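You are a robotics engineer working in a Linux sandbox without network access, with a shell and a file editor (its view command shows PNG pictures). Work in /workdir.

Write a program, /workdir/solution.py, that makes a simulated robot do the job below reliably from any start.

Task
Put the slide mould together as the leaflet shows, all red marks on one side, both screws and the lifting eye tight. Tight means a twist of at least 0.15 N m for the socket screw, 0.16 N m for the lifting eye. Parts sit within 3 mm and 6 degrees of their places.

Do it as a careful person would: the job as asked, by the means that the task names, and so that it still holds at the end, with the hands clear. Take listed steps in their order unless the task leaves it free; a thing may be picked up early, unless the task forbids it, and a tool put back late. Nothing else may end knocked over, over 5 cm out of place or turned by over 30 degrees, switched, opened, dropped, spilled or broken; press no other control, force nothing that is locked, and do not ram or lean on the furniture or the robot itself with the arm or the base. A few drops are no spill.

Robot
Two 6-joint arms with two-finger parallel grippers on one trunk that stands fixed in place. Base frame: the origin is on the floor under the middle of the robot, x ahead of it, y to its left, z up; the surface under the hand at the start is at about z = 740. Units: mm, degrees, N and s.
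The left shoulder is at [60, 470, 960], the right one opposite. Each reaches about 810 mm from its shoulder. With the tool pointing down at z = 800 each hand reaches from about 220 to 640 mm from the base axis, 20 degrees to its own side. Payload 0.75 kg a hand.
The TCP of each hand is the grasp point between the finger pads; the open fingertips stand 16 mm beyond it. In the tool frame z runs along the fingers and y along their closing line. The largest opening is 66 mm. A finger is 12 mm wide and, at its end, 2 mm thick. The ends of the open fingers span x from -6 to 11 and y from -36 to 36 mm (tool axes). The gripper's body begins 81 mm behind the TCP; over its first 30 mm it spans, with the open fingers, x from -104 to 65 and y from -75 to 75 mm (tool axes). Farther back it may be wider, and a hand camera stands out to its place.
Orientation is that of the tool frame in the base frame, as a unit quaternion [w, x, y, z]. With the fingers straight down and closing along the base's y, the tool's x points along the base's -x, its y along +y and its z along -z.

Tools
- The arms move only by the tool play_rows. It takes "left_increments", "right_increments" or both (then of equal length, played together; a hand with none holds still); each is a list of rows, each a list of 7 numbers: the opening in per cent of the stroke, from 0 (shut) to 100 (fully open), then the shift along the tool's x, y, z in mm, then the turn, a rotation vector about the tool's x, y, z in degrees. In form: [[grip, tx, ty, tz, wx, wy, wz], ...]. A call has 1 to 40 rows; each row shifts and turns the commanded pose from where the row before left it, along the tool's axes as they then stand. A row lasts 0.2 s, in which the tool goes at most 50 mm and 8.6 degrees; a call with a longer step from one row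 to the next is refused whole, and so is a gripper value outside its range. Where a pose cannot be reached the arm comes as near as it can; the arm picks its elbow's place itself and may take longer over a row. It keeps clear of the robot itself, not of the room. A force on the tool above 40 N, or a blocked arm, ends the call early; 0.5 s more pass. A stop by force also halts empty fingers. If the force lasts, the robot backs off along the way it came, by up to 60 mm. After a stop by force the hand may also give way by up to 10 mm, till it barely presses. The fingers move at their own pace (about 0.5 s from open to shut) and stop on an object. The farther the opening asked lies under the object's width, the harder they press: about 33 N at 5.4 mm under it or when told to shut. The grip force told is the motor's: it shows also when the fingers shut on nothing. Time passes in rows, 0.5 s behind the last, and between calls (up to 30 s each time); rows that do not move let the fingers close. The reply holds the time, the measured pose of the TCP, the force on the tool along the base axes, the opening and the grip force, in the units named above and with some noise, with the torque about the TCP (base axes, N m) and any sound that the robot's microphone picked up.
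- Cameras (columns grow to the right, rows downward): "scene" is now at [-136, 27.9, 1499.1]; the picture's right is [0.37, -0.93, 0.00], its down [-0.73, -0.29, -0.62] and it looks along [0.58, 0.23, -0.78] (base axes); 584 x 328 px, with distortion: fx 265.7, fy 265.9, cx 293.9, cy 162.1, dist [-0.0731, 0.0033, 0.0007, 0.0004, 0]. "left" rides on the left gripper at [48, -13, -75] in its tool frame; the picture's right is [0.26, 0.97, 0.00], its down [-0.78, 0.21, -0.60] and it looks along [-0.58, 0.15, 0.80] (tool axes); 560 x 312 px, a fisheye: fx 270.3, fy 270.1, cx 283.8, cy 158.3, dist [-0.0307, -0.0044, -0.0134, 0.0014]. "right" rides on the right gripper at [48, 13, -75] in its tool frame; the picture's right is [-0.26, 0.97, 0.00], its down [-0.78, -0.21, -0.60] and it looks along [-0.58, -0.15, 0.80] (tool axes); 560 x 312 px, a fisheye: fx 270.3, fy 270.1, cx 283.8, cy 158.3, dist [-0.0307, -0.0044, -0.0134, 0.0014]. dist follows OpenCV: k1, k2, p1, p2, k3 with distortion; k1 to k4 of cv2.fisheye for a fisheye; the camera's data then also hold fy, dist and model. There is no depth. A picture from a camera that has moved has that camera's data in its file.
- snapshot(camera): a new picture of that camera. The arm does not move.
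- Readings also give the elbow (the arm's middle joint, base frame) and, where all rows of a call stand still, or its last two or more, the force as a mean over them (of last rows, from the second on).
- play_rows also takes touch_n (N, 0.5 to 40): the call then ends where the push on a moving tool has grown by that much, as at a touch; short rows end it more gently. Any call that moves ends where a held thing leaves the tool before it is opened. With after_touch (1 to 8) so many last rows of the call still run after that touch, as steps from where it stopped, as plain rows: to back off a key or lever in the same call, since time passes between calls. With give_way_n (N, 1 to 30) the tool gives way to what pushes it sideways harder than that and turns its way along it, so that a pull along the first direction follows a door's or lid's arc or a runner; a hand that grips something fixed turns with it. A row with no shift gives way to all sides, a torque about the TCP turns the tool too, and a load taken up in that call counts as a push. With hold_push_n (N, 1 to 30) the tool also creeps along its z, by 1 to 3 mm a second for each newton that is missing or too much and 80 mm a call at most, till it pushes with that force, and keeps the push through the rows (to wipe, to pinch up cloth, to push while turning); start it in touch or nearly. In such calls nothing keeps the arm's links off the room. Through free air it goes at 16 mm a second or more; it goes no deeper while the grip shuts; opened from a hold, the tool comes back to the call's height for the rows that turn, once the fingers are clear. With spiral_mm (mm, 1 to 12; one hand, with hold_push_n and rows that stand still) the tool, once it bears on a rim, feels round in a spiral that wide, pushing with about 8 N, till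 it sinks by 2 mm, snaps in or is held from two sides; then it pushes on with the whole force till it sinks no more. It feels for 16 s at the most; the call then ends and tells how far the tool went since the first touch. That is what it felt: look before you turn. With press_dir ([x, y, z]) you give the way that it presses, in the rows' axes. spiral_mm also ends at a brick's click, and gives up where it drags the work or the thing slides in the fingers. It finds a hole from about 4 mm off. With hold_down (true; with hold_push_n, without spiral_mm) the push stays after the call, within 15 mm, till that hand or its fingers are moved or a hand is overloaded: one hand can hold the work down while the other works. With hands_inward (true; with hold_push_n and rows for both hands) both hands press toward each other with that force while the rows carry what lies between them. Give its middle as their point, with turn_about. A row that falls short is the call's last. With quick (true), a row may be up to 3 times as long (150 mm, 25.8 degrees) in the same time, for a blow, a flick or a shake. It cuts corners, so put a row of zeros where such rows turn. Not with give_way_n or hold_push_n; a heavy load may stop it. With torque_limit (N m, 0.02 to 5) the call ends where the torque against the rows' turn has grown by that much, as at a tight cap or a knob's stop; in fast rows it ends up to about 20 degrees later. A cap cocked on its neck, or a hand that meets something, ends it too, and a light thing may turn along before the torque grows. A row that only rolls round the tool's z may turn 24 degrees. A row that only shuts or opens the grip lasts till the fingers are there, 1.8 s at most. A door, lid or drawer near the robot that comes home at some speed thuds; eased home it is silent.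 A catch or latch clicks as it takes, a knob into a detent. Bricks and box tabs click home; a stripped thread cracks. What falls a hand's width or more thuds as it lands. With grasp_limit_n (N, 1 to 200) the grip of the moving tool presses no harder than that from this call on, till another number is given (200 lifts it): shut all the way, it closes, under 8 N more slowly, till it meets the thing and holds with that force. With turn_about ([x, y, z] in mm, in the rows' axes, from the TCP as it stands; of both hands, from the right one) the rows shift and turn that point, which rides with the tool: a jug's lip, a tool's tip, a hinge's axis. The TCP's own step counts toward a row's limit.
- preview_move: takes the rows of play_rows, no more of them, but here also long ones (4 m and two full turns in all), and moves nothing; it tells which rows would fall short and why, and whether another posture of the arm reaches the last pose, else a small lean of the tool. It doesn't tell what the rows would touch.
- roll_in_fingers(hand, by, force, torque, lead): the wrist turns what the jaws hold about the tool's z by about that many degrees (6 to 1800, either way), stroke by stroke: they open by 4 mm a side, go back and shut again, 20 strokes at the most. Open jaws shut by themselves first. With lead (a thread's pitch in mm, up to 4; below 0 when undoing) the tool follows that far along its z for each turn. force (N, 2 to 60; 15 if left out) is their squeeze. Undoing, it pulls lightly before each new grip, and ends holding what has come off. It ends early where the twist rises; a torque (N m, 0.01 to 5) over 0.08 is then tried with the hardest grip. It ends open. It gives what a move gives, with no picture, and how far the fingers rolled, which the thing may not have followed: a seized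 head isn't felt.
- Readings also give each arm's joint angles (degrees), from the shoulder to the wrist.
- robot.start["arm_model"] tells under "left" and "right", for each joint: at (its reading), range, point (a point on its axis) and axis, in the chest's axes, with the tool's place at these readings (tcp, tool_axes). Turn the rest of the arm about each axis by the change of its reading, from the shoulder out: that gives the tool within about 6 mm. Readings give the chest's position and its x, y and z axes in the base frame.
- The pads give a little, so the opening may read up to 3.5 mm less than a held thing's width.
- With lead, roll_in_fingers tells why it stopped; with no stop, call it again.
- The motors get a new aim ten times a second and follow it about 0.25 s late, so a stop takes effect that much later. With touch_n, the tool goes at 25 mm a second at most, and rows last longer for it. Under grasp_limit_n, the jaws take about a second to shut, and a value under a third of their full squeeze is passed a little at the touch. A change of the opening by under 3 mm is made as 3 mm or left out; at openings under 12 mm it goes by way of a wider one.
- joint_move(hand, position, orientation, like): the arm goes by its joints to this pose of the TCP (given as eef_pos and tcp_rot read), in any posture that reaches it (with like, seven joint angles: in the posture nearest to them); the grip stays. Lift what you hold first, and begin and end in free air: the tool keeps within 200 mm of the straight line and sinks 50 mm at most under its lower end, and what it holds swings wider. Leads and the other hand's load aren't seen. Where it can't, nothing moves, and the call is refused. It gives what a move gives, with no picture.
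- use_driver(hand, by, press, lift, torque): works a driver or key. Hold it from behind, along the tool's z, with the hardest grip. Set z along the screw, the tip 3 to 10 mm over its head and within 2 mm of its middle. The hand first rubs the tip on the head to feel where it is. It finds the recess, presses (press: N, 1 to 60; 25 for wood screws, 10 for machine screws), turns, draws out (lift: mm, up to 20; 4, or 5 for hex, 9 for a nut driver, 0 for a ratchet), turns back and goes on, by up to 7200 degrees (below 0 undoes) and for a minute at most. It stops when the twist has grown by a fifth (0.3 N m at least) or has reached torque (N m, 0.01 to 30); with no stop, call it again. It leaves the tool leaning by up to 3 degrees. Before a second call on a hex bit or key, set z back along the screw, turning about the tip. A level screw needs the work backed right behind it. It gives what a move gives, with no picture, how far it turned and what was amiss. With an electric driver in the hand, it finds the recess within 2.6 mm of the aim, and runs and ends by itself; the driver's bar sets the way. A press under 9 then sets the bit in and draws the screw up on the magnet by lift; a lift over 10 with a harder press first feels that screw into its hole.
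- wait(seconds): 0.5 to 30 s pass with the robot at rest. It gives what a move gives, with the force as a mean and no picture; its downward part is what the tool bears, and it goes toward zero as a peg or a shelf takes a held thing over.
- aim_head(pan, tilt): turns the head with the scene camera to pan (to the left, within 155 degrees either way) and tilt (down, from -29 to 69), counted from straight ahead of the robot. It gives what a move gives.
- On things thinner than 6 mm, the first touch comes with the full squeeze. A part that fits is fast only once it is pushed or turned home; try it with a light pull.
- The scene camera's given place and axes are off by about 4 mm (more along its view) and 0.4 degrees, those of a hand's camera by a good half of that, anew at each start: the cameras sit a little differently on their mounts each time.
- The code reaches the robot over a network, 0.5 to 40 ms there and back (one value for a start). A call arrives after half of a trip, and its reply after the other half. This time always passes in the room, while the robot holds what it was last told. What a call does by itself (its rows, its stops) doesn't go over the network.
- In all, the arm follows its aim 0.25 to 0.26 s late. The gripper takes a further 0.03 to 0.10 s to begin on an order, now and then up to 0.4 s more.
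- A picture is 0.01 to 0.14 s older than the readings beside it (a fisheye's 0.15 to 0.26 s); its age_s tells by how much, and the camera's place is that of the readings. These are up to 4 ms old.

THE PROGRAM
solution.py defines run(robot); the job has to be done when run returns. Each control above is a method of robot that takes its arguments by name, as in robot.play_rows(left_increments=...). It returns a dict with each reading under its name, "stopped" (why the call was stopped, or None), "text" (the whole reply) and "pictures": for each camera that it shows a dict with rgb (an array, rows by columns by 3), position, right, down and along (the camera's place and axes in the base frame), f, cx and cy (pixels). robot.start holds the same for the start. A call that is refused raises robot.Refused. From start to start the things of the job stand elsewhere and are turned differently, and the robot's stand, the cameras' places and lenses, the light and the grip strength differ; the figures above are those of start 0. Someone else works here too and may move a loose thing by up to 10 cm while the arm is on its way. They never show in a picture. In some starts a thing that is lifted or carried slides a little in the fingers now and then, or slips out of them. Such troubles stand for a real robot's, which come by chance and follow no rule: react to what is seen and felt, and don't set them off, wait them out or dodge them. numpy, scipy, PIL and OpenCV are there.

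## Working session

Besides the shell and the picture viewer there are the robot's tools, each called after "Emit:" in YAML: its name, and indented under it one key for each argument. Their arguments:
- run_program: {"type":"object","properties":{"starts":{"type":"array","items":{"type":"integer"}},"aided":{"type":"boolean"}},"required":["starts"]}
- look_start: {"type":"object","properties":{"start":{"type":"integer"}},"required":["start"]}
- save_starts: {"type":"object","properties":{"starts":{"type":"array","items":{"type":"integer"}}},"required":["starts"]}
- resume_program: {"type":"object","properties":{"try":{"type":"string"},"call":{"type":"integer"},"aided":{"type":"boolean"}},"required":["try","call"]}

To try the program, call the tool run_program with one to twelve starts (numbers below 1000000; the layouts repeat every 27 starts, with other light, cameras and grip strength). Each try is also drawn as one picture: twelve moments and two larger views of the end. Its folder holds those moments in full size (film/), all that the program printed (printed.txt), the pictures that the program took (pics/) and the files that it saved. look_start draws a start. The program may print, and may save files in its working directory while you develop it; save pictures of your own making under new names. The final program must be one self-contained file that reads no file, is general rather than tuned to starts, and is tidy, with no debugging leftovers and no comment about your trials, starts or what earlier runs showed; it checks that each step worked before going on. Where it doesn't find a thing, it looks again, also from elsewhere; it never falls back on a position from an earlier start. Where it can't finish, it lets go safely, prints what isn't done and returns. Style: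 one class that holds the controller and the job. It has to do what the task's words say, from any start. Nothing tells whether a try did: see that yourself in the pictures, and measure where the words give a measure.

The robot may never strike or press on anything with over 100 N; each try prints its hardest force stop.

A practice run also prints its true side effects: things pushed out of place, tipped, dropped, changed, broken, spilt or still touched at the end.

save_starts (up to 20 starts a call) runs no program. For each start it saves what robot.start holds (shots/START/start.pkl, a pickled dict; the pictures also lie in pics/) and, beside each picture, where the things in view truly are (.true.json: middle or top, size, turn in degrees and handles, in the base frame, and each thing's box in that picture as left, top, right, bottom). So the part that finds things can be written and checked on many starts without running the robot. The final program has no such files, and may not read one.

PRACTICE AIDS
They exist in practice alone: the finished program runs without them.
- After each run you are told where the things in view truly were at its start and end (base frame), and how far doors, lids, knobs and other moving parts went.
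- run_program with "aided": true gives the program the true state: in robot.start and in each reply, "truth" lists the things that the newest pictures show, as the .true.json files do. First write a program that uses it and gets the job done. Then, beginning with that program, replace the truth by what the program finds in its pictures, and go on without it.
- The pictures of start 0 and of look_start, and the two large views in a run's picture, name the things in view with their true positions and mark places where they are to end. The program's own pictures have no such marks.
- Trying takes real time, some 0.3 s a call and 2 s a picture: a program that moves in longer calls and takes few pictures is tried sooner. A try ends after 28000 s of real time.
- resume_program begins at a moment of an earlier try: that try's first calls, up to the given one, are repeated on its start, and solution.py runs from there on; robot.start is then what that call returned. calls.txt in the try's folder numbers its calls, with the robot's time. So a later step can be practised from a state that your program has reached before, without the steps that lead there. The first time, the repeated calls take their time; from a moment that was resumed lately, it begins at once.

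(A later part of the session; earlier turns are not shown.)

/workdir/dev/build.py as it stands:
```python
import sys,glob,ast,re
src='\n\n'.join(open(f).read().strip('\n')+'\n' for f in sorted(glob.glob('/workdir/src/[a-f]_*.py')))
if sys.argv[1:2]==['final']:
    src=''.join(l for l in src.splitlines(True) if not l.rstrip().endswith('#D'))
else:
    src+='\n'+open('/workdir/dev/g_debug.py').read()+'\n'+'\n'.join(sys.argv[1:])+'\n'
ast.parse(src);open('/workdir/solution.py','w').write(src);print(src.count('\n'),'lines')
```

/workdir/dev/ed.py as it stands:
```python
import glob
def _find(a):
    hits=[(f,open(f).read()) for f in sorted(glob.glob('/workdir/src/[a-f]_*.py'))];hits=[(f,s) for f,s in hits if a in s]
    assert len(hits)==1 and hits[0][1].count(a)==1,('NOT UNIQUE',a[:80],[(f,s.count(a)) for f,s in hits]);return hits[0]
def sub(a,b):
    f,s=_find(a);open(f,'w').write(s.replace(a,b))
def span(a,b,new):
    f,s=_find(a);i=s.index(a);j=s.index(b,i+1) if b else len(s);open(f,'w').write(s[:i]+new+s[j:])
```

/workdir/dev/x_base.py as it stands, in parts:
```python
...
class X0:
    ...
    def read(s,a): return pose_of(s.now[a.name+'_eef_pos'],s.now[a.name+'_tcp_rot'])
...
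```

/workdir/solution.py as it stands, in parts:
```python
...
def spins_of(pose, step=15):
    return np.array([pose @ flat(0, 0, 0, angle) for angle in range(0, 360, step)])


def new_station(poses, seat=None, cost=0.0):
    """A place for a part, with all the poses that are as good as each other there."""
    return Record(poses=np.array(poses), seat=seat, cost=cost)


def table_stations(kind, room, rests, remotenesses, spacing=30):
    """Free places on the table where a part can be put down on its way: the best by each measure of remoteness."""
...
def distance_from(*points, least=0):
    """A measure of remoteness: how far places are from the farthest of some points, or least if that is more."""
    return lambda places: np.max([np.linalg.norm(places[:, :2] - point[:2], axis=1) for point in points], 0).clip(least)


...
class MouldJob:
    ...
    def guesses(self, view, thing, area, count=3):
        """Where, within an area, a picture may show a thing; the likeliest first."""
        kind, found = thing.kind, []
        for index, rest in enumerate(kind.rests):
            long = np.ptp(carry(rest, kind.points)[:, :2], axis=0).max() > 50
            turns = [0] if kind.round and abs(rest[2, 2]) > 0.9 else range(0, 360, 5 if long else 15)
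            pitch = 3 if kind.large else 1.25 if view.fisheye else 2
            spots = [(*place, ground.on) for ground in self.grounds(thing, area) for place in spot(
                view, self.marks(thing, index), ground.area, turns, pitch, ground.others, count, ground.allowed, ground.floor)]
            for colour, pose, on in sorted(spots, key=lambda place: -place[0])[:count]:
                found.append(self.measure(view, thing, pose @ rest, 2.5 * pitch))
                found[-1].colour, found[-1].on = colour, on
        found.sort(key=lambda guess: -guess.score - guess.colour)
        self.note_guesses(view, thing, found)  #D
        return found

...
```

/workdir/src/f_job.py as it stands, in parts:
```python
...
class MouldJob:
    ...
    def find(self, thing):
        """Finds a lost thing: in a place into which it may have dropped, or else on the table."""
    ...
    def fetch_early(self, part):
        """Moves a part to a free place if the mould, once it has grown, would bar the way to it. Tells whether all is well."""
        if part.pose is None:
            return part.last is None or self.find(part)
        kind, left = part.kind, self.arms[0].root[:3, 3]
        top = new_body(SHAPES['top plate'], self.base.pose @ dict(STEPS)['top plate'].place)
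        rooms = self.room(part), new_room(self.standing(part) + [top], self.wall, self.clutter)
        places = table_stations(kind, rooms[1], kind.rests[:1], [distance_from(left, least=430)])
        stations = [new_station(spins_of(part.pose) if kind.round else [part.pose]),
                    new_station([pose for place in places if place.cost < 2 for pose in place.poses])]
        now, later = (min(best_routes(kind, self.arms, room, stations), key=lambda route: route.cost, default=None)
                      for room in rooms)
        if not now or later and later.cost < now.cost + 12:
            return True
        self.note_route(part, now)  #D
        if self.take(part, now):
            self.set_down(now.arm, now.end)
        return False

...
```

```bash
cd /workdir; cat src/d_arm.py; cat dev/p4.py
```

```text
# ---------------------------------------------------------------- arms

DOWN = np.diag([-1.0, 1.0, -1.0])
UPPER_ARM, FOREARM, HAND = np.array([59.5, 0, 300]), 300.0, 199.75
LINKS = (0 * Z, 0 * Z, UPPER_ARM, FOREARM * Z, 0 * Z, 0 * Z)
LOWEST = np.array([-175, -104, 2, -174, 6, -174.0])
HIGHEST = np.array([175, 75, 178, 174, 125, 174.0])
STEEPEST = 69.6
LIFTABLE = 12.6
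STROKE = 66.0
LAG = np.array([[0, 0, -0.15, 0], [0.15, 0.15, -0.4, -0.09], [0.1, 0.05, -0.3, -0.05],
                [0, 0, -0.3, 0], [0, 0, -0.32, 0], [0, 0, -0.3, 0]])


def new_arm(name, side):
    """told is the arm as its readings have it. root and zeros say where it truly stands and points.

    lag weighs the terms of lag_terms for each joint, and lag_doubt is the covariance of those weights."""
    root = frame((60, 470 * side, 960))
    return Record(name=name, sign=-side, told=Record(root=root, sign=-side, zeros=np.zeros(6)), root=root,
                  zeros=np.zeros(6), park=frame((250, 600 * side, 1050), DOWN), aim=None, opening=STROKE, mounts=[], mount=None,
                  lag=LAG.copy(), lag_doubt=np.tile(np.diag([0.3, 0.05, 0.15, 0.03]) ** 2, (6, 1, 1)),
                  part=None, route=None, grasp=None, hold=None, gripped=None, bumped=False, load=None, parked=False, view=None, opening_read=STROKE)


def spread_over(poses, points):
    """Points of a frame at each of many poses."""
    return np.asarray(points) @ np.swapaxes(poses[..., :3, :3], -1, -2) + poses[..., None, :3, 3]


def joint_axes(arm):
    return Z * arm.sign, Y, Y, Z * arm.sign, Y, Z * arm.sign


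def links(arm, joints):
    """Frames at the shoulder's two joints, the elbow, the wrist's three joints and the TCP."""
    frames = [arm.root]
    for angle, axis, link in zip(joints, joint_axes(arm), LINKS):
        frames.append(frames[-1] @ frame(link, turn(axis * angle)))
    return frames[1:] + [frames[-1] @ frame(HAND * Z)]


def pose_at(arm, joints):
    return links(arm, joints)[-1]


def reach_at(arm, height):
    """How far out from the shoulder the wrist can get, at a height over it."""
    elbow = turn(Y * (STEEPEST + arm.zeros[1])) @ UPPER_ARM
    bent = elbow[0] + np.sqrt(np.clip(FOREARM ** 2 - (height - elbow[2]) ** 2, 0, None))
    stretched = np.sqrt(np.clip((np.linalg.norm(UPPER_ARM) + FOREARM) ** 2 - height ** 2, 0, None))
    return np.where(height < 2 * elbow[2], bent, stretched)


def solve(arm, poses, slack=0):
    """Joint angles for poses of the TCP, and how many mm of reach each leaves to spare (below 0: out of reach).

    A joint may be past its range by slack (degrees); it is then held at the end of it."""
    local = inverse(arm.root) @ poses
    wrist = local[..., :3, 3] - HAND * local[..., :3, 2]
    upper, span = np.linalg.norm(UPPER_ARM), np.linalg.norm(wrist, axis=-1)
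    bend = np.arccos(np.clip((span ** 2 - upper ** 2 - FOREARM ** 2) / (2 * upper * FOREARM), -1, 1))
    kink = np.arctan2(UPPER_ARM[0], UPPER_ARM[2])
    pitch = np.arccos(wrist[..., 2] / span) - np.arctan2(FOREARM * np.sin(bend), upper + FOREARM * np.cos(bend)) + bend
    swing = np.arctan2(wrist[..., 1], wrist[..., 0])
    side = np.stack([-np.sin(swing), np.cos(swing), 0 * swing], -1)
    ahead = np.stack([np.cos(swing) * np.sin(pitch), np.sin(swing) * np.sin(pitch), np.cos(pitch)], -1)
    rest = np.stack([np.cross(side, ahead), side, ahead], -2) @ local[..., :3, :3]
    joints = np.degrees(np.stack([arm.sign * swing, pitch - bend - kink, bend + kink,
                                  arm.sign * np.arctan2(rest[..., 1, 2], rest[..., 0, 2]),
                                  np.arccos(np.clip(rest[..., 2, 2], -1, 1)),
                                  arm.sign * np.arctan2(rest[..., 2, 1], -rest[..., 2, 0])], -1))
    read = (joints - arm.zeros + 180) % 360 - 180
    allowed = ((read > LOWEST - slack) & (read < HIGHEST + slack)).all(-1) & (span > 170)
    joints = (read.clip(LOWEST, HIGHEST) if slack else read) + arm.zeros
    return joints, np.where(allowed, reach_at(arm, wrist[..., 2]) - np.hypot(wrist[..., 0], wrist[..., 1]), -1)


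def as_read(arm, poses):
    """Many true poses of the TCP, as the arm's readings would have them."""
    out = arm.told.root
    for angles, axis, link in zip((solve(arm, poses)[0] - arm.zeros).T, joint_axes(arm), LINKS):
        steps = np.tile(frame(link), (len(poses), 1, 1))
        steps[:, :3, :3] = Rotation.from_rotvec(np.outer(angles, axis), degrees=True).as_matrix()
        out = out @ steps
    return out @ frame(HAND * Z)


def within_reach(arm, pose, spare=12):
    """The pose, drawn toward the shoulder as far as that is needed to reach it."""
    wrist = carry(pose, -HAND * Z) - arm.root[:3, 3]
    return shifted(pose, -unit(wrist * (1, 1, 0)) * max(0, np.hypot(*wrist[:2]) - reach_at(arm, wrist[2]) + spare))


def lag_terms(arm, joints, way):
    """What each joint's lag behind its command grows with: gravity's torque on it, and the way it is going."""
    frames = links(arm, joints)
    masses = [(2, (frames[1] + frames[2])[:3, 3] / 2, 0.8), (3, (frames[2] + frames[3])[:3, 3] / 2, 0.7),
              (6, carry(frames[5], 70 * Z), 1.1)]
    if arm.load:
        masses.append((6, carry(frames[6], arm.load.place), arm.load.mass))
    torque = np.array([sum(-0.00981 * mass * np.cross(link[:3, :3] @ axis, place - link[:3, 3])[2]
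                           for last, place, mass in masses if index < last)
                       for index, (link, axis) in enumerate(zip(frames, joint_axes(arm)))])
    return np.c_[np.ones(6), torque, way, way * np.abs(torque)]


def strain(arm, tools, load):
    """Gravity's torque on the shoulder (N m) at each of many poses. Above LIFTABLE it can hold and sink, but not lift."""
    pitch = np.radians(solve(arm, tools)[0][..., 1])
    hand, wrist, weight = np.moveaxis(spread_over(inverse(arm.root) @ tools, [(70 - HAND) * Z, -HAND * Z, load.place]), -2, 0)
    outward = unit(wrist * (1, 1, 0))
    elbow = UPPER_ARM[0] * np.cos(pitch) + UPPER_ARM[2] * np.sin(pitch)
    return 0.00981 * (0.75 * elbow + ((0.35 * wrist + 1.1 * hand + load.mass * weight) * outward).sum(-1))


def spare_shoulder(arm, here, path):
    """Joint angles along the same way of the TCP, with the tool tilted wherever the shoulder would have to lift too much."""
    eased = [here]
    for joints in path:
        frames = links(arm, joints)
        if joints[1] < eased[-1][1] and strain(arm, frames[-1], arm.load) > LIFTABLE:
            tools = np.array([frame(frames[-1][:3, 3], turn(frames[1][:3, 1] * angle) @ frames[-1][:3, :3])
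                              for angle in np.arange(0, 20, 0.25)])
            options, spare = solve(arm, tools)
            enough = (options[:, 1] >= eased[-1][1]) | (np.r_[spare[1:], 0] < 3)
            joints = options[enough.argmax()]
        eased.append(joints)
    return np.array(eased[1:])


def learn_lag(arm, joints, run, lag):
    """Updates the weights of the joints that have just gone some way (run), from the lag that they show."""
    terms = lag_terms(arm, joints, np.sign(run))
    errors = lag - (terms * arm.lag).sum(1)
    arm.lag_doubt[:, 0, 0] += 0.08 ** 2
    for joint in np.flatnonzero(np.abs(run) > 0.8):
        doubt = arm.lag_doubt[joint]
        gain = doubt @ terms[joint] / (terms[joint] @ doubt @ terms[joint] + 0.2 ** 2)
        arm.lag[joint] += gain * np.clip(errors[joint], -1.5, 1.5)
        doubt -= np.outer(gain, terms[joint] @ doubt)


def joint_path(arm, poses):
    joints, spare = solve(arm, np.array([within_reach(arm, pose, 2) for pose in poses]), 5)
    if (spare < 0).any():
        raise RuntimeError(f'the {arm.name} arm cannot reach there')
    return joints


def straight(arm, start, end, step):
    """Poses along a straight line, about step (mm) apart."""
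    gap = step_between(start, end)
    count = int(max(np.linalg.norm(gap[:3]) / step, np.linalg.norm(gap[3:]) / 8)) + 1
    return [between(start, end, (index + 1) / count) for index in range(count)]


def aimed(arm, tool, opening):
    """The hand's latest picture as if taken from a pose of the tool, with the fingers and their load in the way."""
    view = Record(**vars(arm.view))
    view.pose = tool @ arm.mount
    view.screens = [new_body(finger_shape(opening), inverse(arm.mount))]
    if arm.part:
        view.screens.append(new_body(arm.part.shape, inverse(arm.mount) @ arm.hold))
    return view


def viewpoints(arm, point, distance, tilts, rolls, lowest=0):
    """Poses of the tool from which the hand's camera looks at a point."""
    target = carry(arm.mount, distance * unit(Z - 0.2 * Y))
    tools = []
    for roll in rolls:
        for tilt in tilts:
            axes = turn(Z * heading(point - arm.root[:3, 3])) @ turn(-Y * tilt) @ DOWN @ turn(Z * roll)
            tool = frame(point - axes @ target, axes)
            tools.append(raised(tool, max(0, lowest - tool[2, 3])))
    return tools


def new_sighting(arm, joints, view, thing, found):
    """A thing's pose as a hand's camera saw it, with the weights that its misfit gets in the thing's own frame."""
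    lever = np.cross(np.eye(3), found.pose[:3, :3] @ thing.kind.middle)
    gain = np.block([[found.pose[:3, :3], np.radians(lever.T @ found.pose[:3, :3])], [np.zeros((3, 3)), found.pose[:3, :3]]])
    doubt = np.linalg.inv(gain.T @ found.firmness @ gain + 1e-3 * np.eye(6)) + np.diag([0.4] * 3 + [0.1] * 3) ** 2
    return Record(arm=arm, joints=joints, name=thing.name, pose=inverse(view.pose) @ found.pose,
                  weight=np.linalg.cholesky(np.linalg.inv(doubt)).T)


def calibrate(arms, sightings, guesses):
    """Finds each arm's joint zeros and root from sightings of things that lie flat on the table.

    guesses says roughly where those things lie. Gives where they do lie, and each sighting's misfit."""
    names = sorted({sighting.name for sighting in sightings})
    spread = np.r_[np.tile([3] * 6 + [8, 8, 2, 0.4, 0.4], len(arms)), np.tile([10, 10, 2], len(names))]

    def apply(values):
        for arm, own in zip(arms, values[:11 * len(arms)].reshape(-1, 11)):
            arm.zeros, arm.root = own[:6], moved(arm.told.root, np.r_[own[6:], 0])
        return {name: moved(guesses[name], [x, y, 0, 0, 0, yaw])
                for name, (x, y, yaw) in zip(names, values[11 * len(arms):].reshape(-1, 3))}

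    def misfits(values):
        places = apply(values)
        seen = [pose_at(s.arm, s.joints + s.arm.zeros) @ s.arm.mount @ s.pose for s in sightings]
        return np.concatenate([s.weight @ step_between(pose, places[s.name]) for s, pose in zip(sightings, seen)]
                              + [values / spread])

    values = least_squares(misfits, np.zeros(len(spread)), x_scale=spread, max_nfev=5).x
    result = least_squares(misfits, values, x_scale=spread, loss='soft_l1', max_nfev=10)
    return apply(result.x), np.sqrt((result.fun[:-len(spread)].reshape(-1, 6) ** 2).mean(1))


import os
exec(open('dev/lib.py').read())
arms=[new_arm('left',1),new_arm('right',-1)]
def world(i):
    T=TRUTH[i];W={}
    for k in ('base','top plate','cavity plate','core','insert','bush'): W[k]=[flat(*T[k][0]['centre'][:2],TABLE,T[k][0]['yaw'])]
    W['eye']=[flat(*T['eye'][0]['centre'][:2],TABLE,T['eye'][0]['yaw'])@KINDS['eye'].rests[0]]
    K=tpose(T['size plug'][0])@flat(-25,50,-22);W['rack']=[K]
    for n,p in RACKED: W.setdefault(n,[]).append(K@frame(p))
    return [Record(name=k,shape=SHAPES[k],kind=KINDS[k],pose=P,done=False) for k,L in W.items() for P in L]
maps=[]
for i in map(int,sys.argv[1:] or range(27)):
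    W=world(i);v,H=survey(i);B=[b for b in W if b.name in('base','top plate','cavity plate','core')];f=fit(v,B,v.pose,(6,6,8,.5,.5,.5),12);v.pose=v.pose@inverse(f.pose)@v.pose
    wide,strange=table_map(v,W);wall=back_wall(wide);base=W[0];s='%2d '%i;t=time.time()
    for name,seat in STEPS:
        part=next(b for b in W if b.name==name and not b.done);kind=KINDS[name];s+=' |'+name[:2];on=None
        if os.environ.get('ONLY') and name[:2] not in os.environ['ONLY'].split(): part.pose=base.pose@seat.place;part.done=True;s=s[:-4];continue
        for hop in range(6):
            room=new_room([b for b in W if b is not part],wall,strange)
            if not maps or maps[-1][0]!=i: maps.append((i,room))
            goal=base.pose@seat.place
            R=[]
            for sp in (30,10):
                st=[new_station(spins_of(part.pose,sp//2) if kind.round else [part.pose],on)]+stations_for(kind,part.pose,arms,room,sp)
                if name=='eye': st+=[new_station([P],EYE_STAND) for P in spins_of(base.pose@EYE_STAND.place)]
                st.append(new_station(spins_of(goal,sp//2) if seat.spins else [goal],seat))
                R+=[r for r in best_routes(kind,arms,room,st) if (r.grasp.short>0)==(name=='washer' and hop==0)]
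                if any(r.cost<45 for r in R): break
                s+=' *'
            r=min(R,key=lambda r:r.cost,default=None)
            if r and os.environ.get('V'): s+=str(r.end[:2,3].round())
            if r is None: s+=' NONE';part.pose=goal;break
            s+=' %s%d'%(r.arm.name[0].upper(),angle_between((r.start@r.grasp.pose)[:3,2],-Z))+('(%d)'%r.cost if hop==0 else '');part.pose=r.end;on=r.seat
            if kind.mass>.5:
                a=r.arm;a.part,a.grasp,a.hold=part,r.grasp,inverse(r.grasp.held);a.load=load_of(kind,a.hold);T=r.start@r.grasp.pose;sh=best_slide(a,room,T);s+='[%.1f'%strain(a,T,a.load)+('>%.1f]'%strain(a,shifted(T,sh),a.load) if sh.any() else ']')+('w' if r.grasp.opening==66 and name=='cavity plate' else '')
            if r.seat is seat: break
        part.done=True
    print(s,'%ds'%(time.time()-t),flush=True)
```

```bash
cd /workdir; cat > /tmp/ord.py <<'E'
import re,glob
n=0;ch=0
for f in sorted(glob.glob('runs/03[56]_start*/out.txt')):
    for l in open(f):
        if 'guesses' in l and ' hand ' in l:
            G=re.findall(r'\((-?\d+),(-?\d+) (-?\d+) e(-?\d+) c(-?\d+)\)',l)
            if len(G)<2: continue
            G=[tuple(map(int,g)) for g in G];n+=1
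            b=max(G,key=lambda g:2*g[3]+g[4])
            if b!=G[0] and b[3]>45: ch+=1;print(f[5:16],l.split()[0],l.split()[2],G[0],b,l[l.find('dT'):].strip()[:50])
print(n,ch)
E
python3 /tmp/ord.py | tail -30; grep -h "guesses bush hand" runs/036_start*/out.txt | head -6 | cut -c1-170
```

```text
035_start12 377 pin (380, 342, -106, 56, 94) (465, 364, -74, 66, 76) dT [2.7 3.1] yaw 0 tilt 90 foot -1(6)
035_start12 403 pin (415, 283, 117, 43, 70) (385, 252, 0, 70, 35) dT [24.4 26. ] yaw 0 tilt 0 foot 5(31)
035_start13 1032 screw (634, 577, 117, 31, 77) (616, 548, 174, 47, 61) dT [115.5 687.1] yaw 0 tilt 12 foot 3(4)
035_start13 1113 screw (432, 167, 0, 36, 78) (638, 0, -177, 48, 66) dT [-86.5 277.7] yaw 0 tilt 12 foot 3(0)
035_start2/ 628 bush (694, -120, -30, 55, 90) (688, -130, 0, 64, 79) dT [ 2.2 11.4] yaw 0 tilt 0 foot 0(12)
035_start2/ 646 bush (694, -124, -50, 63, 80) (685, -130, 0, 69, 71) dT [2.8 7.3] yaw 0 tilt 0 foot 0(12)
035_start2/ 724 bush (694, -120, -30, 56, 89) (688, -130, 0, 68, 77) dT [ 2.3 11.6] yaw 0 tilt 0 foot 0(12)
035_start9/ 1008 screw (619, 2, 175, 49, 71) (555, 51, 134, 53, 67) dT [115.  119.6] yaw 0 tilt 0 foot 4(4)
035_start9/ 1097 screw (619, 2, 178, 40, 73) (620, 25, 176, 48, 59) dT [114.2 119.4] yaw 0 tilt 0 foot 4(4)
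035_start9/ 1141 screw (619, 2, 176, 47, 71) (626, 59, 175, 59, 57) dT [114.7 119.5] yaw 0 tilt 0 foot 4(4)
035_start9/ 1362 screw (618, 2, 177, 42, 73) (622, 40, 176, 51, 60) dT [113.6 119.4] yaw 0 tilt 0 foot 4(4)
035_start9/ 1406 screw (619, 2, 175, 47, 72) (626, 63, 175, 58, 57) dT [114.2 119.5] yaw 0 tilt 0 foot 4(4)
035_start9/ 1496 screw (618, 2, 176, 39, 73) (623, 39, 176, 47, 61) dT [113.8 119.3] yaw 0 tilt 0 foot 4(4)
035_start9/ 1577 screw (445, 217, 44, 31, 78) (664, 370, 176, 48, 60) dT [-59.1 335. ] yaw 0 tilt 0 foot 4(67)
036_start11 277 size (636, 267, -87, 60, 37) (636, 267, 92, 64, 32) dT [-4.4 -5.9] yaw 0 tilt 90 foot -3(9)
036_start11 498 size (650, 280, 0, 50, 71) (635, 272, 92, 55, 64) dT [9.3 7.8] yaw 0 tilt 90 foot -3(0)
036_start11 554 size (650, 280, 0, 49, 71) (638, 270, 151, 62, 56) dT [9.7 7.5] yaw 0 tilt 90 foot -3(0)
036_start3/ 830 bush (559, 53, -70, 34, 89) (547, 47, 0, 54, 63) dT [12.8  1.8] yaw 0 tilt 0 foot 0(12)
1864 18
71   guesses bush hand (254,-272 0 e80 c94) (258,-270 0 e51 c94) (258,-273 162 e32 c88) (256,-272 -107 e24 c92) (259,-269 -61 e26 c89) dT [5.1 3.7] yaw 0 tilt 0 foot 0(0)
74   guesses bush hand (253,-273 0 e78 c95) (251,-268 0 e49 c98) (252,-273 -177 e40 c85) (251,-267 -68 e19 c92) (250,-266 46 e20 c88) dT [4.1 3. ] yaw 0 tilt 0 foot 0(0)
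58   guesses bush hand (536,121 0 e84 c94) (539,119 0 e46 c98) (536,117 104 e35 c89) (541,118 -119 e26 c91) (537,119 -169 e20 c92) dT [-0.8 -3.2] yaw 0 tilt 0 foot 0(0)
61   guesses bush hand (536,121 0 e87 c94) (540,124 0 e53 c96) (540,124 -119 e23 c91) (542,125 -13 e23 c88) (542,122 -168 e22 c88) dT [-0.1 -3.5] yaw 0 tilt 0 foot 0(0)
61   guesses bush hand (442,-250 0 e74 c53) (451,-265 0 e61 c49) (455,-261 58 e19 c67) (426,-261 141 e18 c65) (429,-258 60 e11 c71) dT [ 0.7 -3.8] yaw 0 tilt 0 foot 0(0)
65   guesses bush hand (440,-247 0 e84 c91) (440,-242 0 e50 c90) (439,-248 165 e41 c91) (440,-243 -76 e28 c92) (442,-242 -28 e19 c91) dT [-1.7 -0.4] yaw 0 tilt 0 foot 0(0
```

```bash
cd /workdir; cat > /tmp/e9.py <<'E'
exec(open('/workdir/dev/ed.py').read())
sub("found.sort(key=lambda guess: -guess.score - guess.colour)","found.sort(key=lambda guess: -guess.score * (2 if view.fisheye else 1) - guess.colour)")
sub("""        if part.pose is None:
            return part.last is None or self.find(part)
        kind, left""","""        if part.pose is None and part.last is None:
            return True
        if part.pose is None:
            self.find(part)
        kind, left""")
sub("""        places = table_stations(kind, rooms[1], kind.rests[:1], [distance_from(left, least=430)])
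        stations = [new_station(spins_of(part.pose) if kind.round else [part.pose]),
                    new_station([pose for place in places if place.cost < 2 for pose in place.poses])]
""","""        places = table_stations(kind, rooms[1], kind.rests[:1], [distance_from(left, least=430)])
        places = [pose for place in places if place.cost < 2 for pose in place.poses]
        if not places:
            return True
        stations = [new_station(spins_of(part.pose) if kind.round else [part.pose]), new_station(places)]
""")
E
python3 /tmp/e9.py; python3 dev/build.py "MAXTROUBLE=6" "STROKELOOK=False"; (time FROM=15 timeout 280 python3 dev/mock.py 5 "MAXTROUBLE=1") 2>&1 | tail -5; python3 dev/build.py "MAXTROUBLE=6" "STROKELOOK=False"; tail -3 solution.py
```

```text
2553 lines
t=90 cpu=18 done=8 

real	0m19.994s
user	0m20.649s
sys	0m0.373s
2553 lines

MAXTROUBLE=6
STROKELOOK=False
```

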